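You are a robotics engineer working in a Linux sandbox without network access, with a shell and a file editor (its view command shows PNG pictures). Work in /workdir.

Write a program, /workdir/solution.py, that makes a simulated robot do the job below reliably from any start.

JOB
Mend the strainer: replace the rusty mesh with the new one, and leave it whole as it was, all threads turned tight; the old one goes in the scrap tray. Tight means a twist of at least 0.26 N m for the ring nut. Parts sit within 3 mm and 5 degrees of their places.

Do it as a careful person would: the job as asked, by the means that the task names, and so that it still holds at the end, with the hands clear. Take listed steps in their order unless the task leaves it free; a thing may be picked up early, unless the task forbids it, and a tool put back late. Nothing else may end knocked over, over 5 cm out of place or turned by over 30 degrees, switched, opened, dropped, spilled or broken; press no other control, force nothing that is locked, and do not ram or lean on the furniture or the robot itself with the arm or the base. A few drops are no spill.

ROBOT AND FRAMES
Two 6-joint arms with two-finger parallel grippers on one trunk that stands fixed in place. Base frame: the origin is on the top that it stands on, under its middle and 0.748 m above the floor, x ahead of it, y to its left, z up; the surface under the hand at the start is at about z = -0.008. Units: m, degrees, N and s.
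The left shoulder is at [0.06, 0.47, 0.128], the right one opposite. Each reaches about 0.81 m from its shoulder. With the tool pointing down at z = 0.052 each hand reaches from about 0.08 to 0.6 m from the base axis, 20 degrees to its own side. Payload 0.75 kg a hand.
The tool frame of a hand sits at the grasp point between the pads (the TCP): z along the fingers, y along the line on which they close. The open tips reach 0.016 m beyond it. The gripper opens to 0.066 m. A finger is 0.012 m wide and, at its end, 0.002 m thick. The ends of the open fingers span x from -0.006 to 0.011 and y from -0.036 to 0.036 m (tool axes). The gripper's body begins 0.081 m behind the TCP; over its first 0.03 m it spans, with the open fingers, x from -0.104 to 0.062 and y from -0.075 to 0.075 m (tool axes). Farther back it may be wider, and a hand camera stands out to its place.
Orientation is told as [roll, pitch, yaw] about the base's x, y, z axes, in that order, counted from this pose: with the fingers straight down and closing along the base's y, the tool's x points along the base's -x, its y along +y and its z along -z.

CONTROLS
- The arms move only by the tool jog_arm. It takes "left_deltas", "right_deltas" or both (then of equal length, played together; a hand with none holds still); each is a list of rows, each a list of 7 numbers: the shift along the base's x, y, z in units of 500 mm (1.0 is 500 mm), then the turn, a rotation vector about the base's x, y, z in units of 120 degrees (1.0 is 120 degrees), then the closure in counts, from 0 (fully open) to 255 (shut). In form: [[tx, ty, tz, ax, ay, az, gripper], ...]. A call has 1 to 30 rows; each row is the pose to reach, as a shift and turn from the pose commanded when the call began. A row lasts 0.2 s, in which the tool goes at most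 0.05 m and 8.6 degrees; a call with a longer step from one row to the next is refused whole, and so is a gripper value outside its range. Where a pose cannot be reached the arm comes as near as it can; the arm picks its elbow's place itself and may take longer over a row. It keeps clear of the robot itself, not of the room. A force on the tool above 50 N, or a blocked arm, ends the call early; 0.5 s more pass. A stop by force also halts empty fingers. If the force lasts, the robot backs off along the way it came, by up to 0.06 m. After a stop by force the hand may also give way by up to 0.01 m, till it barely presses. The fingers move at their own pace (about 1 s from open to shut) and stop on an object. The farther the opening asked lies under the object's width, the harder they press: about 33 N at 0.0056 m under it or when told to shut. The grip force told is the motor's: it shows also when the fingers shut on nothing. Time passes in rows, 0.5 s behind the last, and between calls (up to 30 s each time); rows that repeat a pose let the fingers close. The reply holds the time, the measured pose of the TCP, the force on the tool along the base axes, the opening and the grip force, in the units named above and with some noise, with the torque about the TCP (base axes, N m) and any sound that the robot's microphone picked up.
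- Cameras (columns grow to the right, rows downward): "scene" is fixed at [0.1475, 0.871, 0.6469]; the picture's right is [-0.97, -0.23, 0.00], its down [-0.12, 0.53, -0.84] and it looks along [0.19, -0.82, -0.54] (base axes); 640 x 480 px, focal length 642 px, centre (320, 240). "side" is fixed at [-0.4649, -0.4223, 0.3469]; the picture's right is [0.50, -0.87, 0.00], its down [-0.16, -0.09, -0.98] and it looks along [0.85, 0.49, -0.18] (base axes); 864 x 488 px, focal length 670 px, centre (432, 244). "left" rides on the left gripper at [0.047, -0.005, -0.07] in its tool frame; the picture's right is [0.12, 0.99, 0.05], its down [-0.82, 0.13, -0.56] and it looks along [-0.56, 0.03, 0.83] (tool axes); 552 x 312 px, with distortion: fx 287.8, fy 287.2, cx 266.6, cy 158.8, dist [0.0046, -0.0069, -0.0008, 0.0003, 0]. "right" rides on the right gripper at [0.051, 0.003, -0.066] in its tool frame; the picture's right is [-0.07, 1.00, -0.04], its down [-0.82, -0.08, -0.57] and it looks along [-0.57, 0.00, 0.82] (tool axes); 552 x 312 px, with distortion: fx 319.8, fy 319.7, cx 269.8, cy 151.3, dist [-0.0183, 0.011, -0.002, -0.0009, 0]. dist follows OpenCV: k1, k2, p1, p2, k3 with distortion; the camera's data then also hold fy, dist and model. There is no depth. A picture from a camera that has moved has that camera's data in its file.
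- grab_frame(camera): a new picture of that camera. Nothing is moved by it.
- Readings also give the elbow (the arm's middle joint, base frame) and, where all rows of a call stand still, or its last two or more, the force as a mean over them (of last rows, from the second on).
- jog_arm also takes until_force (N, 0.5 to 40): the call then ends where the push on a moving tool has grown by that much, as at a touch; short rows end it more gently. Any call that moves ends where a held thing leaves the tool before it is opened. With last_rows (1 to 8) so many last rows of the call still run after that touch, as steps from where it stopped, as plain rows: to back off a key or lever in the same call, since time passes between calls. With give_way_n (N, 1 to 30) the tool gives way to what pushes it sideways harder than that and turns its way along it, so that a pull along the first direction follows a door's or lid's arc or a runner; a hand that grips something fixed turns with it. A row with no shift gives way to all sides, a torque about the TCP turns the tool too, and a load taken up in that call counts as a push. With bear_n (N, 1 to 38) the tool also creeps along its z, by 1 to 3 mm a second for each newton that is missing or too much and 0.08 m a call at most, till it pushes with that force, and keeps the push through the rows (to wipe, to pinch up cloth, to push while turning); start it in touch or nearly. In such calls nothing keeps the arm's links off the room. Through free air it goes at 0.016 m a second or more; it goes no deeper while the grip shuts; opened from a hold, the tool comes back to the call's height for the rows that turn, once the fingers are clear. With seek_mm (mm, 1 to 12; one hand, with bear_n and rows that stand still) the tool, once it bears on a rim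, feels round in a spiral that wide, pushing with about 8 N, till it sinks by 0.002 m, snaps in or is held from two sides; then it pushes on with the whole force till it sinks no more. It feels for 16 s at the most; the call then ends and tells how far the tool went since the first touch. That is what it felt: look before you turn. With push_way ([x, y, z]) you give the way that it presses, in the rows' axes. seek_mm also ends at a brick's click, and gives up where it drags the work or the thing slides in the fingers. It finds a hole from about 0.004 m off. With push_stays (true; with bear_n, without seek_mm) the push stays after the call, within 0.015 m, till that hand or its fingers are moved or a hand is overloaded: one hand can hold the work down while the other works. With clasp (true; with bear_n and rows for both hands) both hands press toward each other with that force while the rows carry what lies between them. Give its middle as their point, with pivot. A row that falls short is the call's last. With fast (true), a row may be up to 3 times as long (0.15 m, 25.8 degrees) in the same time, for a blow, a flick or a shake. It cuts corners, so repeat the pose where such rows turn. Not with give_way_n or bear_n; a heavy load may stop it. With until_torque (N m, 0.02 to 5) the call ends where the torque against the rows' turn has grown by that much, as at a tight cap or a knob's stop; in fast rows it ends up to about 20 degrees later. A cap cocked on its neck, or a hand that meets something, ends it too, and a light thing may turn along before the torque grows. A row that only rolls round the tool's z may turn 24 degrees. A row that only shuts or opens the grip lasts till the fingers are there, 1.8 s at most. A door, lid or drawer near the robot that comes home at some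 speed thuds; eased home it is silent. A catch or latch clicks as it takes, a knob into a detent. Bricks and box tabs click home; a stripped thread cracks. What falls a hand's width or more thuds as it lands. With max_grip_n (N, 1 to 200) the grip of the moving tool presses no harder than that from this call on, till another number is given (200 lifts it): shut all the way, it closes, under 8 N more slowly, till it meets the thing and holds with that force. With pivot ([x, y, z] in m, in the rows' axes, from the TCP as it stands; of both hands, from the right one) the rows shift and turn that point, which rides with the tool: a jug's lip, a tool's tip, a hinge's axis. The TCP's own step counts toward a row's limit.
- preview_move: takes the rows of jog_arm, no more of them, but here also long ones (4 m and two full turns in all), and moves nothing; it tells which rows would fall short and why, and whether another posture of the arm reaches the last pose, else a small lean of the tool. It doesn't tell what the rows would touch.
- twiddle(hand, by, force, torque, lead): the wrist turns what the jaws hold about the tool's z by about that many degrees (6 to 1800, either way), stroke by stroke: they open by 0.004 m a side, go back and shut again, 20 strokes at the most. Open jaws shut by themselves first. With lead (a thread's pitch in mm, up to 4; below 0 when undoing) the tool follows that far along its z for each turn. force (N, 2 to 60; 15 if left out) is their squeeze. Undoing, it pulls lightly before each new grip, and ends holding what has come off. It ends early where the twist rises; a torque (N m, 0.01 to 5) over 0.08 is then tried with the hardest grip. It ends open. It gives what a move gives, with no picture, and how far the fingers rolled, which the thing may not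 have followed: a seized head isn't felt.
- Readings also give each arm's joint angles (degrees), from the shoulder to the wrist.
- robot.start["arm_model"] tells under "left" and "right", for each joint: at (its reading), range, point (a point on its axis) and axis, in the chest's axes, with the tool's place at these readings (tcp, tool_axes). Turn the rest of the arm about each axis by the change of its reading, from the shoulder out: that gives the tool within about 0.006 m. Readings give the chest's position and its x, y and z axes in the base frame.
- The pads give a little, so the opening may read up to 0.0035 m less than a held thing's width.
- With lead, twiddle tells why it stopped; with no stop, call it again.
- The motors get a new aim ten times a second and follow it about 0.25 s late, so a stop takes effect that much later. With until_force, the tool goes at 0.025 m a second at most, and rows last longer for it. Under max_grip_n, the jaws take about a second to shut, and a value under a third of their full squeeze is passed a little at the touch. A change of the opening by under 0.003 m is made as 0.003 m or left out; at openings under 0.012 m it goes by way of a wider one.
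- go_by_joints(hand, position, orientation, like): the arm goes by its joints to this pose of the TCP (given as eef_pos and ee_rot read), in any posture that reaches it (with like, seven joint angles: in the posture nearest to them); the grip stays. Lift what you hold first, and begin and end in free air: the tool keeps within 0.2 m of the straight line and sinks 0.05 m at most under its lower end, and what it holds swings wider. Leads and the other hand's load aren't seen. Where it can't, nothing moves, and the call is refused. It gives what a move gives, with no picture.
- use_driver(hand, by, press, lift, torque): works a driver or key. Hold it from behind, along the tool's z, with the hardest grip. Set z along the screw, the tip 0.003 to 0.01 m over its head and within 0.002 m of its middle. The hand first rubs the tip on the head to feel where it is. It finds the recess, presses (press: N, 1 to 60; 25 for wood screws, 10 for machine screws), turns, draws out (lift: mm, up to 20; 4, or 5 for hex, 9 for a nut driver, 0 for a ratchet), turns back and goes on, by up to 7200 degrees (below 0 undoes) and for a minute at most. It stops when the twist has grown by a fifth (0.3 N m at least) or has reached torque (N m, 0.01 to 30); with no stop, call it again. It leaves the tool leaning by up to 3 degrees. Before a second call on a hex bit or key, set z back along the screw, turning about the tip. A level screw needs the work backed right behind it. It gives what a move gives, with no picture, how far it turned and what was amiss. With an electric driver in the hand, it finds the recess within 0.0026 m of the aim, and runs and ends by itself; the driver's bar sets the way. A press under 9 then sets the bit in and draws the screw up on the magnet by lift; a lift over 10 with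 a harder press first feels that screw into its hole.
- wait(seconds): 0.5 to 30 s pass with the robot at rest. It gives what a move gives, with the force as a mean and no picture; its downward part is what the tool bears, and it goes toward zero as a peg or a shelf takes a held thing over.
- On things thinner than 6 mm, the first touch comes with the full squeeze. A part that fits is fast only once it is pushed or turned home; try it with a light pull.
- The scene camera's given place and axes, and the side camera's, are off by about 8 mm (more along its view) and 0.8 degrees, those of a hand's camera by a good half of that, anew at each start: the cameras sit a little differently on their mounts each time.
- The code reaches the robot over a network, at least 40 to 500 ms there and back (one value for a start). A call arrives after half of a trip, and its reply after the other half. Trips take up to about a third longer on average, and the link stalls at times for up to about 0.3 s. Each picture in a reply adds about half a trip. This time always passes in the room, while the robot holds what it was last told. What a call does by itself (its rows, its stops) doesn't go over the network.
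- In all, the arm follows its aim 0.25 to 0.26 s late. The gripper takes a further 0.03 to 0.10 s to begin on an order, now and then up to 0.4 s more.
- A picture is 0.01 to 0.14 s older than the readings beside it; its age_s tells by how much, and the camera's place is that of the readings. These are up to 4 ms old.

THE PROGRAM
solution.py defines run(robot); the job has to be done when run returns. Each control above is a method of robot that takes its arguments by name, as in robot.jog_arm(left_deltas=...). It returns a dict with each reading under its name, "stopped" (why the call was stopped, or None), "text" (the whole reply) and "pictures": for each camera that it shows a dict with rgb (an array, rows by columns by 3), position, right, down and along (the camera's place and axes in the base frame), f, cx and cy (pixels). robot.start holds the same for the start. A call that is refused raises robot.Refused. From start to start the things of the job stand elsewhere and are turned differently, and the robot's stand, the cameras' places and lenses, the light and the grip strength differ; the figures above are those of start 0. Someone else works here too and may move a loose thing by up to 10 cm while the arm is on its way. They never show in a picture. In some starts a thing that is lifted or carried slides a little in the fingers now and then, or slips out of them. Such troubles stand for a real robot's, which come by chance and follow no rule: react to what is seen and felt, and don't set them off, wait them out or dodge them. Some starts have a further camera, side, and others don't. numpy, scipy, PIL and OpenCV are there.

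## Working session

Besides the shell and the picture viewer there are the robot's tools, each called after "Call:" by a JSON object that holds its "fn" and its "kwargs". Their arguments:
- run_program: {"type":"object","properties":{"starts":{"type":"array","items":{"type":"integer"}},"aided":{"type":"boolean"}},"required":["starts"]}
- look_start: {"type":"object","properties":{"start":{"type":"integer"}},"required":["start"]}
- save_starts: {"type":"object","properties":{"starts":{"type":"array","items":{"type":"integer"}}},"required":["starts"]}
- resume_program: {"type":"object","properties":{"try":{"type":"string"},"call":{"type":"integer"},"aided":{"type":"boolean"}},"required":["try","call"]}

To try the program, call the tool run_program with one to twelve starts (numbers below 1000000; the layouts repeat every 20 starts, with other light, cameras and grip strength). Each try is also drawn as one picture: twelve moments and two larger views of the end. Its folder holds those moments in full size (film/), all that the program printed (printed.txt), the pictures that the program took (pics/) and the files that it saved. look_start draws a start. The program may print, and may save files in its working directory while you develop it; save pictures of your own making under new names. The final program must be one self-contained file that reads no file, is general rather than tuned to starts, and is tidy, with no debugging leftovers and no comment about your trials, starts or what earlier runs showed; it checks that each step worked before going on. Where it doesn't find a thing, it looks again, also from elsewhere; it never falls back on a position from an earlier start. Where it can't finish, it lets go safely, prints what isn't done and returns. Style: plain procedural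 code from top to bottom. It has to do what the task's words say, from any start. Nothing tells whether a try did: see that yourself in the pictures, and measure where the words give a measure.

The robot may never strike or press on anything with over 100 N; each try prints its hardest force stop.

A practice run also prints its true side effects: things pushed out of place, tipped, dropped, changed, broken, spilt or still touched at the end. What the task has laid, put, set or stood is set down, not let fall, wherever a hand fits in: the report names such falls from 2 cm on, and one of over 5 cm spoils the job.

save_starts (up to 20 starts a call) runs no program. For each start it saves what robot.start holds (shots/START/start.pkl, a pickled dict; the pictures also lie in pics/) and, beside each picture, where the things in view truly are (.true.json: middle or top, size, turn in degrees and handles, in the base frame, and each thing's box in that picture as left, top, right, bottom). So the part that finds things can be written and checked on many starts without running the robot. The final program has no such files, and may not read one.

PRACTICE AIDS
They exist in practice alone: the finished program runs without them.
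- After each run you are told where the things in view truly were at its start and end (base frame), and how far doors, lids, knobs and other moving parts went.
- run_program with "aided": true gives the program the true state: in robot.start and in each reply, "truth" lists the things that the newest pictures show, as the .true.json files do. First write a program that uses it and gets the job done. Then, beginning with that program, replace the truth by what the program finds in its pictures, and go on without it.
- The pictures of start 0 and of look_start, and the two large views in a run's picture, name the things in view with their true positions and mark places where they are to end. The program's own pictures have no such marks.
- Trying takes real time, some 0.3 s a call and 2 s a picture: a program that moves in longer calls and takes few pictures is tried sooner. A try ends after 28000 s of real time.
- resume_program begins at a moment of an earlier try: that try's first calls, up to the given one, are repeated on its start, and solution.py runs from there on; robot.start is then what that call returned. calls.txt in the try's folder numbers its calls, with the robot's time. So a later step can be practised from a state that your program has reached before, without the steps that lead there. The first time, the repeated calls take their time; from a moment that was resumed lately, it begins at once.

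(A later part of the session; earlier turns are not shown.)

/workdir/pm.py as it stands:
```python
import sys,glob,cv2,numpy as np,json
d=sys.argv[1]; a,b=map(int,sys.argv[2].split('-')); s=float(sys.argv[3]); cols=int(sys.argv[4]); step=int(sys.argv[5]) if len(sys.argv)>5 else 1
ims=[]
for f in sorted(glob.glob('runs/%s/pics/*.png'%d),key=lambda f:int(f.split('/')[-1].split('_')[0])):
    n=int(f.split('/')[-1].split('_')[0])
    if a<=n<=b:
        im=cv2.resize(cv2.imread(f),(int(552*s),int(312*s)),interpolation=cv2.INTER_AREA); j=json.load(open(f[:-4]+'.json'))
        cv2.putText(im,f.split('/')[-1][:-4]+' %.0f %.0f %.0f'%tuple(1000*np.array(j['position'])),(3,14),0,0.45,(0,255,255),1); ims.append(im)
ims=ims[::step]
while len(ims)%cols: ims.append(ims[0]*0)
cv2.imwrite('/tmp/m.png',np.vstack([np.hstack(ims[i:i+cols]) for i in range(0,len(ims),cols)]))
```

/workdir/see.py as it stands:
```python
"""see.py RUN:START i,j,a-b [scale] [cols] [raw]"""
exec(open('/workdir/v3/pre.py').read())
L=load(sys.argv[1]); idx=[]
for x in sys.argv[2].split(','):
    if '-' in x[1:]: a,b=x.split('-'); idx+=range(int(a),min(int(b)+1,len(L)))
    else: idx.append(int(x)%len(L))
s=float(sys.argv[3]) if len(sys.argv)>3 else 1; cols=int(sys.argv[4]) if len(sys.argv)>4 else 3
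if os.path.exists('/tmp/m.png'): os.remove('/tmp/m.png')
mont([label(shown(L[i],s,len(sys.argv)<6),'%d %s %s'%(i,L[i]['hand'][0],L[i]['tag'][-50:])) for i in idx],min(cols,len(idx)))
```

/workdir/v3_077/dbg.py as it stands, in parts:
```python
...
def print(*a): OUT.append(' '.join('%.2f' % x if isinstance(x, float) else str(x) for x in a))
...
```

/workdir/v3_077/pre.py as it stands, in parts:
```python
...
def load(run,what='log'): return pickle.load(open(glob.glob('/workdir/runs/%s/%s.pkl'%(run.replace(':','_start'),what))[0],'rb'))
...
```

Call:
{"fn": "run_program", "kwargs": {"starts": [513,514,515,516,517,518,519,520,521,522,523,524]}}

```text
start 513: the program ran to its end; ended at 1015 s after 686 calls; force stops 0; side effects: none; picture: runs/077_start513/film.png
truly, at the start (base frame, m): new mesh middle [0.098, 0.081, 0.031], turned 114.0 degrees; swirl plug middle [0.163, 0.027, 0.107], turned -101.0 degrees; strainer bowl middle [0.163, 0.027, 0.101], turned -101.0 degrees; ring nut middle [0.163, 0.027, 0.06], turned -101.0 degrees; drain knob middle [0.163, 0.027, 0.144], turned -101.0 degrees; rusty mesh middle [0.163, 0.027, 0.077], turned -101.0 degrees; scrap top [0.198, -0.122, 0.007], turned -160.0 degrees; scrap tray middle [0.198, -0.122, 0.014], turned -160.0 degrees; strainer leaflet middle [0.55, 0.176, 0.128], turned -102.0 degrees; strainer head middle [0.163, 0.027, 0.033], turned -101.0 degrees; strainer board middle [0.232, 0.026, -0.001], turned -101.0 degrees; teal t-shirt middle [0.478, -0.202, 0.027], its own corners (two of the hem, then the upper outer ends) [[0.556, -0.213, -0.003], [0.484, -0.207, -0.004], [0.449, -0.095, -0.004], [0.516, -0.288, -0.004]], the middle of its top edge [0.4, -0.162, 0.0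], 20% lying open
truly, at the end (base frame, m): new mesh middle [0.152, 0.039, 0.077], turned -73.0 degrees; swirl plug middle [0.152, 0.038, 0.107], turned -100.0 degrees; strainer bowl middle [0.152, 0.039, 0.101], turned -102.0 degrees; ring nut middle [0.152, 0.039, 0.06], turned -39.0 degrees; drain knob middle [0.152, 0.039, 0.144], turned -102.0 degrees; rusty mesh middle [0.198, -0.112, 0.035], turned 163.0 degrees; scrap top [0.197, -0.122, 0.007], turned -160.0 degrees; folded teal t-shirt middle [0.385, -0.472, 0.03], turned 79.0 degrees; folded teal t-shirt middle [0.385, -0.467, 0.009], turned 78.0 degrees; scrap tray middle [0.197, -0.122, 0.014], turned -160.0 degrees; linen tray middle [0.386, -0.469, 0.001], turned 79.0 degrees; teal t-shirt middle [0.478, -0.202, 0.027], its own corners (two of the hem, then the upper outer ends) [[0.556, -0.213, -0.003], [0.484, -0.207, -0.004], [0.449, -0.095, -0.004], [0.516, -0.288, -0.004]], the middle of its top edge [0.4, -0.162, 0.0], 20% lying open; strainer head middle [0.152, 0.039, 0.033], turned -101.0 degrees; strainer board middle [0.231, 0.027, -0.001], turned -102.0 degrees; strainer leaflet middle [0.55, 0.176, 0.128], turned -102.0 degrees
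The ring nut is tightened with 0.52 N m.

start 514: the program ran to its end; ended at 563 s after 393 calls; force stops 0; side effects: none; picture: runs/077_start514/film.png
truly, at the start (base frame, m): new mesh middle [0.189, -0.121, 0.029], turned -48.0 degrees; swirl plug middle [0.288, -0.043, 0.105], turned -100.0 degrees; strainer bowl middle [0.288, -0.043, 0.099], turned -100.0 degrees; ring nut middle [0.288, -0.043, 0.058], turned -100.0 degrees; drain knob middle [0.288, -0.043, 0.143], turned -100.0 degrees; rusty mesh middle [0.288, -0.043, 0.075], turned -100.0 degrees; scrap top [0.384, -0.211, 0.005], turned 159.0 degrees; scrap tray middle [0.384, -0.211, 0.012], turned 159.0 degrees; folded teal t-shirt middle [0.566, -0.491, 0.028], turned 87.0 degrees; folded teal t-shirt middle [0.565, -0.485, 0.007], turned 86.0 degrees; linen tray middle [0.566, -0.488, -0.001], turned 87.0 degrees; teal t-shirt middle [0.619, -0.209, 0.025], its own corners (two of the hem, then the upper outer ends) [[0.698, -0.209, -0.005], [0.626, -0.213, -0.005], [0.576, -0.108, -0.006], [0.669, -0.289, -0.006]], the middle of its top edge [0.537, -0.182, -0.002], 20% lying open; strainer leaflet middle [0.657, 0.209, 0.126], turned -94.0 degrees; strainer head middle [0.288, -0.043, 0.031], turned -100.0 degrees; strainer board middle [0.343, -0.019, -0.003], turned -93.0 degrees
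truly, at the end (base frame, m): new mesh middle [0.278, -0.053, 0.075], turned -30.0 degrees; swirl plug middle [0.388, 0.09, 0.013], turned 9.0 degrees; strainer bowl middle [0.247, -0.203, 0.049], turned -46.0 degrees; ring nut middle [0.247, -0.203, 0.011], turned -2.0 degrees; drain knob middle [0.247, -0.203, 0.093], turned -46.0 degrees; rusty mesh middle [0.383, -0.207, 0.033], turned 51.0 degrees; scrap top [0.383, -0.211, 0.005], turned 159.0 degrees; scrap tray middle [0.383, -0.211, 0.012], turned 159.0 degrees; strainer head middle [0.278, -0.052, 0.031], turned -92.0 degrees; strainer board middle [0.342, -0.02, -0.003], turned -93.0 degrees; folded teal t-shirt middle [0.566, -0.491, 0.028], turned 87.0 degrees
Trouble: the left arm was stopped: stopped in row 7 (left hand): the held thing left the tool; the commanded pose is now the measured one.
Trouble: the hand does not get at the lying plug.
Trouble: the hand does not get at the lying plug.
Trouble: the hand does not get at the lying plug.
Trouble: the hand does not get at the lying plug.
Trouble: the hand does not get at the lying plug.
Trouble: the hand does not get at the lying plug.
Not done: fit the plug.
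Not done: press the plug home.
Not done: fit the bowl.
Not done: tighten the ring nut.

start 515: the program ran to its end; ended at 892 s after 713 calls; force stops 0; side effects: none; picture: runs/077_start515/film.png
truly, at the start (base frame, m): new mesh middle [0.097, -0.242, 0.033], turned -20.0 degrees; swirl plug middle [0.169, -0.026, 0.11], turned -98.0 degrees; strainer bowl middle [0.169, -0.026, 0.103], turned -98.0 degrees; ring nut middle [0.169, -0.026, 0.062], turned -98.0 degrees; drain knob middle [0.169, -0.026, 0.147], turned -98.0 degrees; rusty mesh middle [0.169, -0.026, 0.079], turned -98.0 degrees; scrap top [0.278, -0.201, 0.01], turned 101.0 degrees; teal t-shirt middle [0.492, -0.25, 0.03], its own corners (two of the hem, then the upper outer ends) [[0.571, -0.257, -0.001], [0.498, -0.254, -0.001], [0.457, -0.145, -0.001], [0.534, -0.334, -0.001]], the middle of its top edge [0.412, -0.214, 0.003], 20% lying open; scrap tray middle [0.278, -0.201, 0.017], turned 101.0 degrees; folded teal t-shirt middle [0.414, -0.525, 0.033], turned 82.0 degrees; folded teal t-shirt middle [0.413, -0.519, 0.012], turned 81.0 degrees; linen tray middle [0.414, -0.522, 0.004], turned 82.0 degrees; strainer leaflet middle [0.554, 0.178, 0.13], turned -100.0 degrees; strainer board middle [0.233, -0.035, 0.002], turned -98.0 degrees; strainer head middle [0.169, -0.026, 0.036], turned -98.0 degrees
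truly, at the end (base frame, m): new mesh middle [0.168, -0.034, 0.079], turned -80.0 degrees; swirl plug middle [0.168, -0.034, 0.11], turned -98.0 degrees; strainer bowl middle [0.168, -0.034, 0.103], turned -98.0 degrees; ring nut middle [0.168, -0.034, 0.062], turned -39.0 degrees; drain knob middle [0.168, -0.034, 0.147], turned -98.0 degrees; rusty mesh middle [0.273, -0.199, 0.037], turned 139.0 degrees; scrap top [0.278, -0.202, 0.01], turned 101.0 degrees; scrap tray middle [0.278, -0.202, 0.017], turned 101.0 degrees; folded teal t-shirt middle [0.414, -0.525, 0.033], turned 82.0 degrees; teal t-shirt middle [0.492, -0.25, 0.03], its own corners (two of the hem, then the upper outer ends) [[0.571, -0.257, -0.001], [0.498, -0.254, -0.001], [0.457, -0.145, -0.001], [0.534, -0.334, -0.001]], the middle of its top edge [0.412, -0.214, 0.003], 20% lying open; folded teal t-shirt middle [0.413, -0.519, 0.012], turned 81.0 degrees; strainer head middle [0.168, -0.034, 0.036], turned -98.0 degrees; linen tray middle [0.414, -0.522, 0.004], turned 82.0 degrees; strainer board middle [0.233, -0.037, 0.002], turned -98.0 degrees; strainer leaflet middle [0.554, 0.178, 0.13], turned -100.0 degrees
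The ring nut is tightened with 0.40 N m.

start 516: the program ran to its end; ended at 889 s after 704 calls; force stops 0; side effects: none; picture: runs/077_start516/film.png
truly, at the start (base frame, m): new mesh middle [0.137, 0.047, 0.028], turned 162.0 degrees; swirl plug middle [0.204, 0.078, 0.105], turned -79.0 degrees; strainer bowl middle [0.204, 0.078, 0.098], turned -79.0 degrees; ring nut middle [0.204, 0.078, 0.057], turned -79.0 degrees; drain knob middle [0.204, 0.078, 0.142], turned -79.0 degrees; rusty mesh middle [0.204, 0.078, 0.074], turned -79.0 degrees; scrap top [0.274, -0.08, 0.005], turned -174.0 degrees; strainer head middle [0.204, 0.078, 0.031], turned -79.0 degrees; strainer board middle [0.267, 0.091, -0.003], turned -79.0 degrees; strainer leaflet middle [0.499, 0.396, 0.125], turned -73.0 degrees; scrap tray middle [0.274, -0.08, 0.012], turned -174.0 degrees
truly, at the end (base frame, m): new mesh middle [0.198, 0.09, 0.074], turned -144.0 degrees; swirl plug middle [0.198, 0.09, 0.105], turned -90.0 degrees; strainer bowl middle [0.198, 0.09, 0.098], turned -82.0 degrees; ring nut middle [0.198, 0.09, 0.057], turned -46.0 degrees; drain knob middle [0.198, 0.09, 0.142], turned -83.0 degrees; rusty mesh middle [0.267, -0.077, 0.032], turned 161.0 degrees; scrap top [0.274, -0.079, 0.005], turned -174.0 degrees; strainer head middle [0.198, 0.09, 0.031], turned -82.0 degrees; strainer leaflet middle [0.499, 0.396, 0.125], turned -73.0 degrees; strainer board middle [0.267, 0.092, -0.003], turned -79.0 degrees; scrap tray middle [0.274, -0.079, 0.012], turned -174.0 degrees; folded teal t-shirt middle [0.598, -0.313, 0.028], turned 101.0 degrees
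The ring nut is tightened with 0.72 N m.

start 517: the program ran to its end; ended at 1045 s after 714 calls; force stops 0; side effects: none; picture: runs/077_start517/film.png
truly, at the start (base frame, m): new mesh middle [0.17, -0.206, 0.026], turned -156.0 degrees; swirl plug middle [0.215, 0.012, 0.103], turned -84.0 degrees; strainer bowl middle [0.215, 0.012, 0.096], turned -84.0 degrees; ring nut middle [0.215, 0.012, 0.055], turned -84.0 degrees; drain knob middle [0.215, 0.012, 0.14], turned -84.0 degrees; rusty mesh middle [0.215, 0.012, 0.072], turned -84.0 degrees; scrap top [0.334, -0.156, 0.003], turned 81.0 degrees; strainer head middle [0.215, 0.012, 0.029], turned -84.0 degrees; scrap tray middle [0.334, -0.156, 0.01], turned 81.0 degrees; strainer board middle [0.274, 0.001, -0.005], turned -90.0 degrees; strainer leaflet middle [0.547, 0.223, 0.123], turned -93.0 degrees; teal t-shirt middle [0.562, -0.173, 0.023], its own corners (two of the hem, then the upper outer ends) [[0.641, -0.168, -0.008], [0.569, -0.176, -0.008], [0.512, -0.074, -0.008], [0.617, -0.249, -0.008]], the middle of its top edge [0.478, -0.15, -0.004], 20% lying open; folded teal t-shirt middle [0.526, -0.456, 0.026], turned 91.0 degrees; folded teal t-shirt middle [0.524, -0.451, 0.005], turned 89.0 degrees; linen tray middle [0.526, -0.453, -0.003], turned 90.0 degrees
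truly, at the end (base frame, m): new mesh middle [0.214, 0.023, 0.072], turned 141.0 degrees; swirl plug middle [0.214, 0.023, 0.103], turned -101.0 degrees; strainer bowl middle [0.214, 0.022, 0.096], turned -83.0 degrees; ring nut middle [0.214, 0.023, 0.055], turned -24.0 degrees; drain knob middle [0.214, 0.022, 0.14], turned -83.0 degrees; rusty mesh middle [0.335, -0.152, 0.03], turned 137.0 degrees; scrap top [0.334, -0.155, 0.003], turned 81.0 degrees; scrap tray middle [0.334, -0.155, 0.01], turned 81.0 degrees; strainer head middle [0.214, 0.023, 0.029], turned -84.0 degrees; strainer leaflet middle [0.547, 0.223, 0.123], turned -93.0 degrees; folded teal t-shirt middle [0.526, -0.456, 0.026], turned 91.0 degrees; folded teal t-shirt middle [0.524, -0.451, 0.005], turned 89.0 degrees; strainer board middle [0.275, 0.002, -0.005], turned -90.0 degrees; linen tray middle [0.526, -0.453, -0.003], turned 90.0 degrees; teal t-shirt middle [0.562, -0.173, 0.023], its own corners (two of the hem, then the upper outer ends) [[0.641, -0.168, -0.008], [0.569, -0.176, -0.008], [0.512, -0.074, -0.008], [0.617, -0.249, -0.008]], the middle of its top edge [0.478, -0.15, -0.004], 20% lying open
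The ring nut is tightened with 0.59 N m.

start 518: the program ran to its end; ended at 1095 s after 664 calls; force stops 0; side effects: none; picture: runs/077_start518/film.png
truly, at the start (base frame, m): new mesh middle [0.184, -0.182, 0.028], turned -75.0 degrees; swirl plug middle [0.217, 0.047, 0.104], turned -85.0 degrees; strainer bowl middle [0.217, 0.047, 0.098], turned -85.0 degrees; ring nut middle [0.217, 0.047, 0.057], turned -85.0 degrees; drain knob middle [0.217, 0.047, 0.141], turned -85.0 degrees; rusty mesh middle [0.217, 0.047, 0.074], turned -85.0 degrees; scrap top [0.336, -0.107, 0.004], turned -130.0 degrees; scrap tray middle [0.336, -0.107, 0.011], turned -130.0 degrees; strainer head middle [0.217, 0.047, 0.03], turned -85.0 degrees; strainer board middle [0.273, 0.041, -0.004], turned -87.0 degrees; strainer leaflet middle [0.544, 0.291, 0.125], turned -86.0 degrees; teal t-shirt middle [0.568, -0.12, 0.024], its own corners (two of the hem, then the upper outer ends) [[0.646, -0.112, -0.006], [0.575, -0.123, -0.007], [0.514, -0.024, -0.007], [0.626, -0.194, -0.007]], the middle of its top edge [0.483, -0.101, -0.003], 20% lying open; folded teal t-shirt middle [0.544, -0.405, 0.027], turned 93.0 degrees; folded teal t-shirt middle [0.542, -0.4, 0.006], turned 92.0 degrees; linen tray middle [0.543, -0.402, -0.002], turned 93.0 degrees
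truly, at the end (base frame, m): new mesh middle [0.223, 0.059, 0.074], turned -136.0 degrees; swirl plug middle [0.224, 0.059, 0.104], turned -82.0 degrees; strainer bowl middle [0.224, 0.059, 0.098], turned -79.0 degrees; ring nut middle [0.224, 0.059, 0.057], turned -19.0 degrees; drain knob middle [0.224, 0.059, 0.141], turned -79.0 degrees; rusty mesh middle [0.334, -0.11, 0.032], turned 138.0 degrees; scrap top [0.336, -0.106, 0.004], turned -130.0 degrees; scrap tray middle [0.336, -0.106, 0.011], turned -130.0 degrees; strainer head middle [0.224, 0.059, 0.03], turned -79.0 degrees; strainer leaflet middle [0.544, 0.291, 0.125], turned -86.0 degrees; strainer board middle [0.273, 0.042, -0.004], turned -87.0 degrees; folded teal t-shirt middle [0.544, -0.405, 0.027], turned 93.0 degrees; folded teal t-shirt middle [0.542, -0.4, 0.006], turned 92.0 degrees; linen tray middle [0.543, -0.402, -0.002], turned 93.0 degrees
The ring nut is tightened with 0.69 N m.

start 519: the program ran to its end; ended at 817 s after 656 calls; force stops 0; side effects: none; picture: runs/077_start519/film.png
truly, at the start (base frame, m): new mesh middle [0.203, -0.164, 0.027], turned -163.0 degrees; swirl plug middle [0.264, -0.016, 0.103], turned -88.0 degrees; strainer bowl middle [0.264, -0.016, 0.097], turned -88.0 degrees; ring nut middle [0.264, -0.016, 0.056], turned -88.0 degrees; drain knob middle [0.264, -0.016, 0.141], turned -88.0 degrees; rusty mesh middle [0.264, -0.016, 0.073], turned -88.0 degrees; scrap top [0.35, -0.191, 0.003], turned -114.0 degrees; strainer head middle [0.264, -0.016, 0.029], turned -88.0 degrees; scrap tray middle [0.35, -0.191, 0.01], turned -114.0 degrees; strainer board middle [0.313, -0.029, -0.005], turned -96.0 degrees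; teal t-shirt middle [0.581, -0.232, 0.023], its own corners (two of the hem, then the upper outer ends) [[0.66, -0.236, -0.007], [0.587, -0.237, -0.007], [0.542, -0.129, -0.008], [0.627, -0.315, -0.008]], the middle of its top edge [0.499, -0.201, -0.004], 20% lying open; folded teal t-shirt middle [0.514, -0.511, 0.027], turned 85.0 degrees; strainer leaflet middle [0.624, 0.149, 0.124], turned -92.0 degrees; folded teal t-shirt middle [0.513, -0.505, 0.005], turned 83.0 degrees; linen tray middle [0.515, -0.508, -0.003], turned 84.0 degrees
truly, at the end (base frame, m): new mesh middle [0.254, -0.03, 0.073], turned 137.0 degrees; swirl plug middle [0.254, -0.031, 0.104], turned -170.0 degrees; strainer bowl middle [0.254, -0.03, 0.097], turned -85.0 degrees; ring nut middle [0.254, -0.03, 0.056], turned -62.0 degrees; drain knob middle [0.254, -0.03, 0.141], turned -85.0 degrees; rusty mesh middle [0.343, -0.182, 0.031], turned 123.0 degrees; scrap top [0.35, -0.192, 0.003], turned -114.0 degrees; scrap tray middle [0.35, -0.192, 0.01], turned -114.0 degrees; strainer head middle [0.254, -0.03, 0.029], turned -86.0 degrees; strainer board middle [0.313, -0.03, -0.005], turned -96.0 degrees; folded teal t-shirt middle [0.514, -0.511, 0.027], turned 85.0 degrees; folded teal t-shirt middle [0.513, -0.505, 0.005], turned 83.0 degrees; linen tray middle [0.515, -0.508, -0.003], turned 84.0 degrees; teal t-shirt middle [0.581, -0.232, 0.023], its own corners (two of the hem, then the upper outer ends) [[0.66, -0.236, -0.007], [0.587, -0.237, -0.007], [0.542, -0.129, -0.008], [0.627, -0.315, -0.008]], the middle of its top edge [0.499, -0.201, -0.004], 20% lying open
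The ring nut is tightened with 0.35 N m.

start 520: the program ran to its end; ended at 1387 s after 1015 calls; force stops 0; side effects: none; picture: runs/077_start520/film.png
truly, at the start (base frame, m): new mesh middle [0.179, -0.057, 0.028], turned 170.0 degrees; swirl plug middle [0.251, 0.028, 0.104], turned -91.0 degrees; strainer bowl middle [0.251, 0.028, 0.098], turned -91.0 degrees; ring nut middle [0.251, 0.028, 0.057], turned -91.0 degrees; drain knob middle [0.251, 0.028, 0.142], turned -91.0 degrees; rusty mesh middle [0.251, 0.028, 0.074], turned -91.0 degrees; scrap top [0.351, -0.157, 0.004], turned 83.0 degrees; scrap tray middle [0.351, -0.157, 0.011], turned 83.0 degrees; strainer head middle [0.251, 0.028, 0.03], turned -91.0 degrees; strainer board middle [0.312, 0.033, -0.004], turned -95.0 degrees; teal t-shirt middle [0.581, -0.167, 0.024], its own corners (two of the hem, then the upper outer ends) [[0.66, -0.171, -0.006], [0.587, -0.172, -0.006], [0.541, -0.065, -0.007], [0.628, -0.249, -0.007]], the middle of its top edge [0.499, -0.137, -0.003], 20% lying open; strainer leaflet middle [0.627, 0.222, 0.125], turned -100.0 degrees; folded teal t-shirt middle [0.517, -0.446, 0.028], turned 85.0 degrees; folded teal t-shirt middle [0.516, -0.441, 0.006], turned 84.0 degrees
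truly, at the end (base frame, m): new mesh middle [0.253, 0.039, 0.074], turned 106.0 degrees; swirl plug middle [0.252, 0.038, 0.104], turned -104.0 degrees; strainer bowl middle [0.252, 0.038, 0.098], turned 90.0 degrees; ring nut middle [0.252, 0.038, 0.057], turned 143.0 degrees; drain knob middle [0.252, 0.038, 0.142], turned 90.0 degrees; rusty mesh middle [0.357, -0.153, 0.032], turned 132.0 degrees; scrap top [0.351, -0.157, 0.004], turned 83.0 degrees; scrap tray middle [0.351, -0.157, 0.011], turned 83.0 degrees; strainer head middle [0.252, 0.038, 0.03], turned -91.0 degrees; strainer board middle [0.312, 0.034, -0.004], turned -96.0 degrees; folded teal t-shirt middle [0.517, -0.446, 0.028], turned 85.0 degrees; folded teal t-shirt middle [0.516, -0.441, 0.006], turned 84.0 degrees; linen tray middle [0.517, -0.443, -0.002], turned 85.0 degrees
The ring nut is tightened with 0.39 N m.
The ring nut is tightened with 0.40 N m.

start 521: the program ran to its end; ended at 836 s after 652 calls; force stops 0; side effects: none; picture: runs/077_start521/film.png
truly, at the start (base frame, m): new mesh middle [0.253, -0.095, 0.035], turned 156.0 degrees; swirl plug middle [0.211, 0.106, 0.112], turned -94.0 degrees; strainer bowl middle [0.211, 0.106, 0.105], turned -94.0 degrees; ring nut middle [0.211, 0.106, 0.064], turned -94.0 degrees; drain knob middle [0.211, 0.106, 0.149], turned -94.0 degrees; rusty mesh middle [0.211, 0.106, 0.081], turned -94.0 degrees; scrap top [0.361, -0.063, 0.012], turned 101.0 degrees; strainer leaflet middle [0.529, 0.331, 0.132], turned -85.0 degrees; strainer head middle [0.211, 0.106, 0.038], turned -94.0 degrees; strainer board middle [0.282, 0.099, 0.004], turned -79.0 degrees; scrap tray middle [0.361, -0.063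, 0.019], turned 101.0 degrees
truly, at the end (base frame, m): new mesh middle [0.208, 0.11, 0.081], turned -167.0 degrees; swirl plug middle [0.208, 0.11, 0.112], turned -97.0 degrees; strainer bowl middle [0.208, 0.111, 0.105], turned -96.0 degrees; ring nut middle [0.208, 0.111, 0.064], turned -38.0 degrees; drain knob middle [0.208, 0.111, 0.149], turned -96.0 degrees; rusty mesh middle [0.359, -0.049, 0.039], turned 149.0 degrees; scrap top [0.36, -0.063, 0.012], turned 101.0 degrees; strainer head middle [0.208, 0.111, 0.038], turned -97.0 degrees; strainer board middle [0.282, 0.1, 0.004], turned -79.0 degrees; strainer leaflet middle [0.529, 0.331, 0.132], turned -85.0 degrees; scrap tray middle [0.36, -0.063, 0.019], turned 101.0 degrees
The ring nut is tightened with 0.46 N m.

start 522: the program ran to its end; ended at 986 s after 836 calls; force stops 0; side effects: none; picture: runs/077_start522/film.png
truly, at the start (base frame, m): new mesh middle [0.145, 0.042, 0.03], turned 1.0 degrees; swirl plug middle [0.199, -0.047, 0.106], turned -109.0 degrees; strainer bowl middle [0.199, -0.047, 0.1], turned -109.0 degrees; ring nut middle [0.199, -0.047, 0.059], turned -109.0 degrees; drain knob middle [0.199, -0.047, 0.143], turned -109.0 degrees; rusty mesh middle [0.199, -0.047, 0.076], turned -109.0 degrees; scrap top [0.24, -0.184, 0.006], turned 173.0 degrees; scrap tray middle [0.24, -0.184, 0.013], turned 173.0 degrees; strainer head middle [0.199, -0.047, 0.032], turned -109.0 degrees; strainer board middle [0.263, -0.032, -0.002], turned -100.0 degrees; teal t-shirt middle [0.516, -0.253, 0.026], its own corners (two of the hem, then the upper outer ends) [[0.595, -0.262, -0.004], [0.522, -0.258, -0.004], [0.484, -0.148, -0.005], [0.556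, -0.338, -0.005]], the middle of its top edge [0.437, -0.216, -0.001], 20% lying open; folded teal t-shirt middle [0.43, -0.526, 0.029], turned 81.0 degrees; strainer leaflet middle [0.582, 0.11, 0.127], turned -103.0 degrees
truly, at the end (base frame, m): new mesh middle [0.191, -0.055, 0.076], turned -122.0 degrees; swirl plug middle [0.191, -0.055, 0.106], turned -106.0 degrees; strainer bowl middle [0.191, -0.055, 0.1], turned -104.0 degrees; ring nut middle [0.191, -0.055, 0.059], turned -77.0 degrees; drain knob middle [0.191, -0.055, 0.143], turned -104.0 degrees; rusty mesh middle [0.234, -0.181, 0.034], turned 95.0 degrees; scrap top [0.239, -0.185, 0.006], turned 173.0 degrees; scrap tray middle [0.239, -0.185, 0.013], turned 173.0 degrees; strainer head middle [0.191, -0.055, 0.032], turned -105.0 degrees; folded teal t-shirt middle [0.43, -0.526, 0.029], turned 81.0 degrees; folded teal t-shirt middle [0.43, -0.52, 0.008], turned 79.0 degrees; teal t-shirt middle [0.516, -0.253, 0.026], its own corners (two of the hem, then the upper outer ends) [[0.595, -0.262, -0.004], [0.522, -0.258, -0.004], [0.484, -0.148, -0.005], [0.556, -0.338, -0.005]], the middle of its top edge [0.437, -0.216, -0.001], 20% lying open; strainer board middle [0.263, -0.032, -0.002], turned -100.0 degrees; linen tray middle [0.431, -0.523, 0.0], turned 80.0 degrees
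The ring nut is tightened with 0.58 N m.

start 523: the program ran to its end; ended at 988 s after 796 calls; force stops 0; side effects: none; picture: runs/077_start523/film.png
truly, at the start (base frame, m): new mesh middle [0.17, 0.067, 0.029], turned 51.0 degrees; swirl plug middle [0.259, 0.061, 0.105], turned -91.0 degrees; strainer bowl middle [0.259, 0.061, 0.099], turned -91.0 degrees; ring nut middle [0.259, 0.061, 0.057], turned -91.0 degrees; drain knob middle [0.259, 0.061, 0.142], turned -91.0 degrees; rusty mesh middle [0.259, 0.061, 0.075], turned -91.0 degrees; scrap top [0.374, -0.094, 0.005], turned -16.0 degrees; strainer head middle [0.259, 0.061, 0.031], turned -91.0 degrees; scrap tray middle [0.374, -0.094, 0.012], turned -16.0 degrees; strainer board middle [0.316, 0.061, -0.003], turned -85.0 degrees; strainer leaflet middle [0.59, 0.322, 0.126], turned -78.0 degrees; teal t-shirt middle [0.617, -0.088, 0.025], its own corners (two of the hem, then the upper outer ends) [[0.696, -0.076, -0.006], [0.625, -0.091, -0.006], [0.56, 0.006, -0.006], [0.679, -0.16, -0.006]], the middle of its top edge [0.532, -0.072, -0.002], 20% lying open
truly, at the end (base frame, m): new mesh middle [0.261, 0.071, 0.075], turned 105.0 degrees; swirl plug middle [0.261, 0.071, 0.105], turned -91.0 degrees; strainer bowl middle [0.261, 0.071, 0.099], turned -90.0 degrees; ring nut middle [0.261, 0.071, 0.057], turned -33.0 degrees; drain knob middle [0.261, 0.071, 0.142], turned -90.0 degrees; rusty mesh middle [0.373, -0.088, 0.033], turned 135.0 degrees; scrap top [0.375, -0.093, 0.005], turned -16.0 degrees; strainer head middle [0.261, 0.071, 0.031], turned -89.0 degrees; scrap tray middle [0.375, -0.093, 0.012], turned -16.0 degrees; strainer board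 middle [0.317, 0.062, -0.003], turned -85.0 degrees; strainer leaflet middle [0.59, 0.322, 0.126], turned -78.0 degrees
The ring nut is tightened with 0.62 N m.

start 524: the program ran to its end; ended at 901 s after 724 calls; force stops 0; side effects: none; picture: runs/077_start524/film.png
truly, at the start (base frame, m): new mesh middle [0.171, -0.18, 0.028], turned -144.0 degrees; swirl plug middle [0.239, 0.008, 0.104], turned -105.0 degrees; strainer bowl middle [0.239, 0.008, 0.098], turned -105.0 degrees; ring nut middle [0.239, 0.008, 0.057], turned -105.0 degrees; drain knob middle [0.239, 0.008, 0.141], turned -105.0 degrees; rusty mesh middle [0.239, 0.008, 0.074], turned -105.0 degrees; scrap top [0.287, -0.153, 0.004], turned 2.0 degrees; strainer head middle [0.239, 0.008, 0.03], turned -105.0 degrees; strainer board middle [0.302, 0.014, -0.004], turned -96.0 degrees; scrap tray middle [0.287, -0.153, 0.011], turned 2.0 degrees; teal t-shirt middle [0.568, -0.19, 0.024], its own corners (two of the hem, then the upper outer ends) [[0.647, -0.194, -0.006], [0.575, -0.194, -0.007], [0.53, -0.087, -0.007], [0.614, -0.272, -0.007]], the middle of its top edge [0.487, -0.158, -0.003], 20% lying open; folded teal t-shirt middle [0.501, -0.468, 0.027], turned 85.0 degrees; folded teal t-shirt middle [0.5, -0.462, 0.006], turned 83.0 degrees; linen tray middle [0.501, -0.465, -0.002], turned 84.0 degrees; strainer leaflet middle [0.616, 0.18, 0.125], turned -93.0 degrees
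truly, at the end (base frame, m): new mesh middle [0.245, 0.033, 0.074], turned 171.0 degrees; swirl plug middle [0.245, 0.032, 0.104], turned -85.0 degrees; strainer bowl middle [0.245, 0.032, 0.098], turned -97.0 degrees; ring nut middle [0.245, 0.032, 0.057], turned -68.0 degrees; drain knob middle [0.245, 0.032, 0.141], turned -97.0 degrees; rusty mesh middle [0.283, -0.142, 0.032], turned 140.0 degrees; scrap top [0.287, -0.151, 0.004], turned 2.0 degrees; scrap tray middle [0.287, -0.151, 0.011], turned 2.0 degrees; strainer head middle [0.245, 0.032, 0.03], turned -97.0 degrees; folded teal t-shirt middle [0.501, -0.468, 0.027], turned 85.0 degrees; folded teal t-shirt middle [0.5, -0.462, 0.006], turned 83.0 degrees; linen tray middle [0.501, -0.465, -0.002], turned 84.0 degrees; strainer board middle [0.302, 0.016, -0.004], turned -96.0 degrees; teal t-shirt middle [0.568, -0.19, 0.024], its own corners (two of the hem, then the upper outer ends) [[0.647, -0.194, -0.006], [0.575, -0.194, -0.007], [0.53, -0.087, -0.007], [0.614, -0.272, -0.007]], the middle of its top edge [0.487, -0.158, -0.003], 20% lying open
The ring nut is tightened with 0.39 N m.
```

```bash
cd /workdir && cat v3/c_shapes.py && cat xp/drops.py && ls runs/077_start514/pics | grep png | sort -n | tail -32 | tr '\n' ' '; python3 pm.py 077_start514 360-400 0.5 4
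```

```text
# Each part as rims (radius, height, points), flanks (radius, from, to, points) and opaque cylinders, from its foot up.
SHAPES = {
    "head": dict(rims=[], flanks=[], solids=[(22.5, 40, 56)]),
    "neck": dict(rims=[(20.1, 56.2, 48), (22.9, 56.4, 48), (26.8, 41.2, 40)], flanks=[], solids=[]),
    "post": dict(rims=[(6.7, 60.4, 24)], flanks=[], solids=[(8.2, 46, 58.5)]),
    "mesh": dict(rims=[(12.5, 54.5, 36), (8.6, 54, 28), (12.5, 0.4, 36), (8.6, 1, 28)], flanks=[(12.5, 0, 55, 12)], solids=[(12.4, 1, 54)]),
    "mesh end": dict(rims=[(12.5, 0.6, 36), (8.6, 1, 28), (12.5, 5, 36)], flanks=[(12.5, 0, 40, 14)], solids=[(12.4, 1, 54)]),
    "plug": dict(rims=[(14.5, 9, 48), (13.6, 11, 32), (6.5, 22, 24)], flanks=[], solids=[(14.5, 8, 9), (6.5, 9, 22)]),
    "bare plug": dict(rims=[(8, 0.3, 24), (14.3, 8.3, 32), (14.3, 10.7, 32), (6.7, 21.6, 20)], flanks=[(8.2, 0, 8, 5), (7.1, 11, 22, 7)],
                      solids=[(8, 0.3, 8.3), (14.3, 8.3, 10.7), (6.7, 10.7, 21.6)]),
    "upturned plug": dict(rims=[(6.7, 0.4, 20), (14.3, 11.3, 32), (14.3, 13.7, 32), (8, 21.7, 24)], flanks=[(7.1, 0, 11, 7), (8.2, 14, 22, 5)],
                          solids=[(6.7, 0.4, 11.3), (14.3, 11.3, 13.7), (8, 13.7, 21.7)]),
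    "bowl": dict(rims=[(9.1, 83.7, 36), (5.1, 94.2, 20), (3.7, 95.7, 20)], flanks=[(5.2, 85, 94, 5)],
                 solids=[(9.1, 79.6, 83.7), (5, 83.7, 94.2), (17, 10, 76)]),
    "ring": dict(rims=[(28.4, 19.2, 72), (20.6, 19.2, 48), (28.4, 0.3, 48)], flanks=[], solids=[(28.4, 0.3, 19.2)]),
    "knob": dict(rims=[(24.1, 12.1, 48), (21.6, 16.2, 48), (24.1, -0.5, 48)], flanks=[(24.1, 0, 12, 4)],
                 solids=[(24.1, -0.5, 12.1), (21.6, 12.1, 16.2)]),
}
SEATS = {"head": 0, "neck": 0, "post": 0, "mesh": 46, "plug": 93, "bowl": 50, "ring": 46.8, "knob": 134}

# What shows on the head as it is built up.
BARE, MESHED, PLUGGED, WHOLE = range(4)
STAGES = [("neck", "post"), ("neck", "mesh"), ("neck", "mesh", "plug"), ("ring", "bowl", "knob")]


def set_stage(stage):
    S.stage, S.stack = stage, {name: SEATS[name] for name in ("head", *STAGES[stage])}


def describe(shape, stage, colour, patch, radius, height, hold, width, gape, draw, gates, push, stack=None, carried=None):
    """stage: what it makes of the head; patch: circles (radius, height) on which its colour shows; hold: height of the grip;
    width, gape: openings that hold it and pass it; draw: lift that frees it from the head;
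    gates: tight places on its way down (height over its seat before and behind, sideways play, step);
    push: force that takes it home; stack, carried: what belongs to it when it stands and when it hangs."""
    stack, carried = stack or {shape: 0}, carried or {shape: 0}
    return types.SimpleNamespace(**locals())


# The bowl takes its last gate in one step, since its nut rattles when it hangs right at the start of the thread.
PARTS = {
    "bowl": describe("bowl", WHOLE, "red", [(17, 100)], 29, 100, 43, 38, WIDE, 83, [(60, 48, 2.5, 2), (18, 4, 1.5, 15)], 14,
                     {"bowl": 0, "ring": 0, "knob": 84}, {"bowl": 0, "ring": -3, "knob": 84}),
    "plug": describe("plug", PLUGGED, "blue", [(9, 7), (9, 13)], 15, 23, 33, 13.6, 40, 30, [(14, 7.5, 1, 2)], 24),
    "old mesh": describe("mesh", MESHED, "rust", [(8, 16), (8, 33)], 13, 55, 40, 23.4, 48, 30, [(19, 6, 1, 2)], 8),
    "new mesh": describe("mesh", MESHED, "white", [(8, 25), (10.6, 54)], 13, 55, 40, 23.4, 48, 30, [(19, 6, 1, 2)], 8),
}

# Parts that have fallen over: the shapes that they show, each with how far its axis is from upright,
# their patch then, and the share of it that has to have their colour.
LYING = {
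    "mesh": types.SimpleNamespace(slants={"mesh": 90}, patch=[(8, 16), (8, 39)], share=0.7),
    "plug": types.SimpleNamespace(slants={"bare plug": 51, "upturned plug": 58}, patch=[(5, 2), (12, 10), (12, 12), (5, 20)], share=0.85),
}

def _T(name):
    t = TRUTH.get({'plug': 'swirl plug', 'bowl': 'strainer bowl', 'old mesh': 'rusty mesh'}.get(name, name))
    return t and (np.array(t['centre']) * 1000, t['tilt'], t['t'])
def drop(name, height):
    hand = fitter(name)
    take_turn(hand)
    for _ in range(300):
        p = S.head[hand] + [RNG.uniform(-90, 60), SIDE[hand] * RNG.uniform(-20, 220), 0]
        if p[0] > 170 and all(norm((p - q)[:2]) > r + 85 for q, r, _ in obstacles(hand)): break
    p[2] = max(p[2] + height, safe_height(hand, p, p) - 10)
    travel(hand, p, posture(outward(hand, p) + RNG.uniform(-90, 90), RNG.uniform(0, 30)))
    print('DROP', name, place(hand)); grip(hand, 60); grip(hand, 0); S.troubled = True
def fetch(name):
    hand = fitter(name); take_turn(hand)
    if not can_seat(hand, name):
        set_aside(hand); take(hand, name)
    print('GOT', name, _T(name), opening(hand), S.reply['t'])
def cycles(name, n):
    for i in range(n):
        drop(name, RNG.uniform(60, 120))
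        if not attempt(fetch, name): print('Not done', name, _T(name)); return False
    return True
def _run(robot):
    global RNG
    begin(robot)
    RNG = np.random.default_rng(int(abs(np.array(robot.start['left_joint angles'] + robot.start['right_joint angles']) @ np.arange(14) * 100)) % 100003)
    for s in (survey, open_up, draw_plug, free_old_mesh, scrap):
        if not attempt(s): return
    cycles('plug', 4)
313_right.png 316_right.png 331_right.png 333_right.png 336_right.png 339_right.png 342_right.png 344_right.png 347_right.png 350_right.png 352_right.png 353_right.png 356_right.png 359_right.png 360_right.png 363_right.png 379_right.png 383_left.png 386_left.png 388_left.png 390_left.png 393_left.png 399_left.png 401_left.png 407_left.png 409_left.png 416_left.png 418_left.png 424_left.png 426_left.png 432_left.png 434_left.png 
```

View /tmp/m.png

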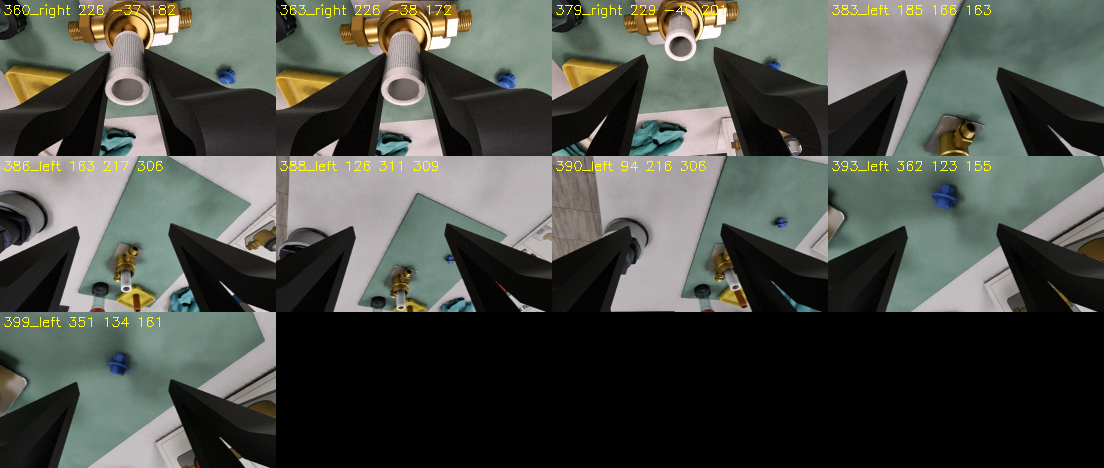

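```bash
cd /workdir && for d in runs/072_*; do echo == $d; sed -n '/DROP/,$p' $d/out.txt | grep -v "^#\|!!" | cut -c1-135 | awk '!(/confirm/ && c++>2) {print} /DROP/{c=0}' | uniq | head -48; done
```

```text
== runs/072_start323
DROP plug [268.1 261.1 132.7]
confirm [304.1 203.3  10.6] 0.17 0.14 False (array([301.1, 206.1,   8. ]), np.float64(0.13778606653213502), np.float64(0.09351139698576
lying plug [301.1 206.1   8. ] -85.45 35 0 36.60
Trouble: the hand does not get at the lying plug.
confirm [304.4 200.9   8.7] 0.16 0.09 False None
confirm [305.2 205.7   6. ] 0.18 0.16 False (array([304.5, 204.9,   7.8]), np.float64(0.15055811846697773), np.float64(0.07883546039318
lying plug [304.5 204.9   7.8] -50.67 35 0 49.34
Trouble: the hand does not get at the lying plug.
lying plug [302.4 204.3   7.9] -88.49 35 0 37.72
Trouble: the hand does not get at the lying plug.
lying plug [302.7 205.    8.7] -86.93 35 0 38.19
Trouble: the hand does not get at the lying plug.
lying plug [303.  204.5   8.5] -87.06 35 0 38.69
Trouble: the hand does not get at the lying plug.
lying plug [305.  207.9   9.3] -32.07 35 0 51.47
Trouble: the hand does not get at the lying plug.
Not done plug (array([301., 205.,  13.]), 122, None)
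== runs/072_start331
DROP plug [258.1 183.7 117.5]
GOT plug (array([343., 176.,  45.]), 0, None) 13.60 446.80
DROP plug [227.3 198.2 112.2]
confirm [159.2 144.4   7.5] 0.25 0.13 False (array([161.1, 145.9,   9. ]), np.float64(0.3132319744722343), np.float64(0.245604537530905
lying plug [161.1 145.9   9. ] -60.09 35 0 0
last 0.27 bare plug [-0.2  0.7 19.3]
GOT plug (array([312.,  47.,  41.]), 0, None) 13.60 546.80
DROP plug [204.9 165.6  87.1]
confirm [183.  120.2   8.3] 0.17 0.10 False (array([178.9, 120.6,  11. ]), np.float64(0.20329109663815842), np.float64(0.18365470946838
lying plug [178.9 120.6  11. ] 55.71 25 0 9.22
last 0.36 upturned plug [ 0.1  1.5 21.3]
Trouble: the fingers missed the plug.
SLID plug [-5.4  0.4  4.4]
Trouble: the plug stood upside down.
apart -50 0.31 [-13.9  -0.6  51.2]
apart -30 0.30 [ 2.8  0.9 22.5]
apart -30 0.33 [ 4.7 -0.5 26.8]
apart -18 0.28 [-3.4  0.2 22. ]
apart -10 0.25 [0.2 0.5 8.9]
Trouble: the fingers missed the plug.
apart -50 0.30 [-14.7   0.4  49.3]
apart -30 0.32 [ 1.9 -0.  28.7]
apart -18 0.27 [ 1.9  1.6 13.8]
apart -10 0.26 [-0.6 -1.9 12.4]
confirm [335.1  35.   12.8] 0.33 0.31 True (array([333.5,  35.6,  14.3]), np.float64(0.297378448339609), np.float64(0.2615117153359784)
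Trouble: the plug stood upside down.
apart -50 0.32 [-13.7   0.6  46.7]
apart -30 0.33 [ 0.1  2.  29.4]
apart -18 0.28 [ 0.3 -0.2 17.3]
apart -10 0.25 [-1.4  2.1 10. ]
Trouble: the fingers missed the plug.
apart -50 0.30 [-11.6   0.4  42. ]
apart -30 0.29 [ 0.5  0.5 28.4]
apart -18 0.30 [-0.1  1.1 16.5]
apart -10 0.26 [ 0.3  1.4 10.4]
confirm [357.3  31.9   8.4] 0.24 0.18 False (array([355.6,  31.9,   8.6]), np.float64(0.2699254496713703), np.float64(0.248379140574898
lying plug [355.6  31.9   8.6] -133.27 35 0 0
last 0.30 upturned plug [-0.6 -0.2 21.3]
SLID plug [-7.5  1.2  7.2]
Trouble: the right hand does not see what is held out.
Not done plug (array([205.,  20., 270.]), 113, None)
== runs/072_start334
DROP plug [216.4 132.9  89.1]
GOT plug (array([215., 131.,  43.]), 0, None) 13.60 448.70
DROP plug [343.2 103.3 104.6]
SLID plug [-3.   0.4  4. ]
Trouble: the plug stood upside down.
apart -50 0.30 [-18.3   2.9  57.6]
apart -30 0.29 [-0.6  1.7 28.3]
apart -18 0.29 [-0.2  1.6 18.5]
apart -10 0.25 [-1.8  0.3 11.3]
GOT plug (array([243.,  50.,  40.]), 1, None) 13.60 599.80
DROP plug [197.9  57.1  84.3]
confirm [131.1  44.5   3.8] 0.23 0.14 False (array([131.8,  41.8,  -0.9]), np.float64(0.2506151094541445), np.float64(0.207543161576208
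lying plug [131.8  41.8  -0.9] 2.06 25 -15 41.92
Trouble: the hand does not get at the lying plug.
confirm [131.7  41.8  -1.3] 0.26 0.21 False (array([131.7,  42.5,  -0.4]), np.float64(0.23738150544218964), np.float64(0.19618198368698
lying plug [131.7  42.5  -0.4] -2.03 25 -15 41.32
Trouble: the hand does not get at the lying plug.
confirm [131.5  41.7  -1.3] 0.26 0.23 False (array([131.7,  41.8,  -1.1]), np.float64(0.2523999685769553), np.float64(0.224412727939045
lying plug [131.7  41.8  -1.1] 3.21 25 -15 42.61
Trouble: the hand does not get at the lying plug.
lying plug [131.8  42.1  -1. ] 1.76 25 -15 42.06
Trouble: the hand does not get at the lying plug.
lying plug [131.7  42.4  -0.5] 1.20 25 -15 42.39
Trouble: the hand does not get at the lying plug.
lying plug [131.7  42.   -0.7] 1.80 25 -15 42.19
Trouble: the hand does not get at the lying plug.
Not done plug (array([129.,  43.,   5.]), 122, None)
== runs/072_start338
DROP plug [271.2 149.1 132.4]
confirm [344.6  27.1  10.8] 0.19 0.17 False (array([339.7,  29.6,  12.9]), np.float64(0.2259305896181049), np.float64(0.198562547219572
lying plug [339.7  29.6  12.9] 299.65 -25 0 91.61
Trouble: the hand does not get at the lying plug.
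confirm [339.9  30.3  14.5] 0.20 0.10 False (array([339.7,  30.3,  14.1]), np.float64(0.20717873236145637), np.float64(0.12925365528402
lying plug [339.7  30.3  14.1] 300.85 -25 0 91.42
Trouble: the hand does not get at the lying plug.
confirm [340.1  30.   13.7] 0.21 0.15 False (array([340.1,  29.5,  12.7]), np.float64(0.21207526235869437), np.float64(0.17170809437003
lying plug [340.1  29.5  12.7] 299.54 -25 0 91.88
Trouble: the hand does not get at the lying plug.
lying plug [340.2  29.8  12.5] 300.21 -25 0 91.68
Trouble: the hand does not get at the lying plug.
lying plug [339.9  29.9  13.5] 300.51 -25 0 91.73
Trouble: the hand does not get at the lying plug.
lying plug [340.   29.8  13.7] 299.75 -25 0 91.80
Trouble: the hand does not get at the lying plug.
Not done plug (array([340.,  30.,  12.]), 122, None)
```

```bash
cd /workdir && python3 - <<'E'
import pickle,numpy as np
np.set_printoptions(suppress=True,precision=1,linewidth=200)
for r in ('072_start331','072_start334'):
    M=pickle.load(open('runs/%s/moves.pkl'%r,'rb')); L=pickle.load(open('runs/%s/log.pkl'%r,'rb'))
    for k,m in enumerate(M):
        if 'seize' in m['by'] and m['t']>440: print(r,k,m['t'],m['by'][-45:],'w %.1f'%m['w'],'look',max(i for i,e in enumerate(L) if e['move']<=k))
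E
```

```text
072_start331 255 444.8 fetch/take/seize/grip/nudge w 13.6 look 64
072_start331 275 493.4 ake/find_standing/take_lying/seize/grip/nudge w 13.6 look 72
072_start331 309 544.8 fetch/take/seize/grip/nudge w 13.6 look 83
072_start331 331 599.2 ake/find_standing/take_lying/seize/grip/nudge w 0.0 look 92
072_start331 332 600.8 ake/find_standing/take_lying/seize/grip/nudge w 40.0 look 92
072_start331 351 632.4 fetch/take/seize/grip/nudge w 15.4 look 97
072_start331 368 671.0 recover/set_aside/hand_over/seize/grip/nudge w 20.7 look 106
072_start331 369 672.3 recover/set_aside/hand_over/seize/grip/nudge w 39.8 look 106
072_start331 386 710.9 recover/set_aside/hand_over/seize/grip/nudge w 13.8 look 112
072_start331 424 783.0 fetch/take/seize/grip/nudge w 15.4 look 125
072_start331 441 821.0 recover/set_aside/hand_over/seize/grip/nudge w 20.7 look 133
072_start331 442 822.5 recover/set_aside/hand_over/seize/grip/nudge w 39.8 look 133
072_start331 458 860.0 recover/set_aside/hand_over/seize/grip/nudge w 13.6 look 139
072_start331 498 937.6 ake/find_standing/take_lying/seize/grip/nudge w 16.1 look 152
072_start334 242 446.7 fetch/take/seize/grip/nudge w 13.6 look 60
072_start334 263 487.4 fetch/take/seize/grip/nudge w 15.4 look 67
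072_start334 275 521.9 recover/set_aside/hand_over/seize/grip/nudge w 13.6 look 75
072_start334 312 597.6 fetch/take/seize/grip/nudge w 13.6 look 87
```

```bash
cd /workdir && python3 see.py 072_start331 106,112,133,139,72,92 0.8 3 raw
```

```text
(no output)
```

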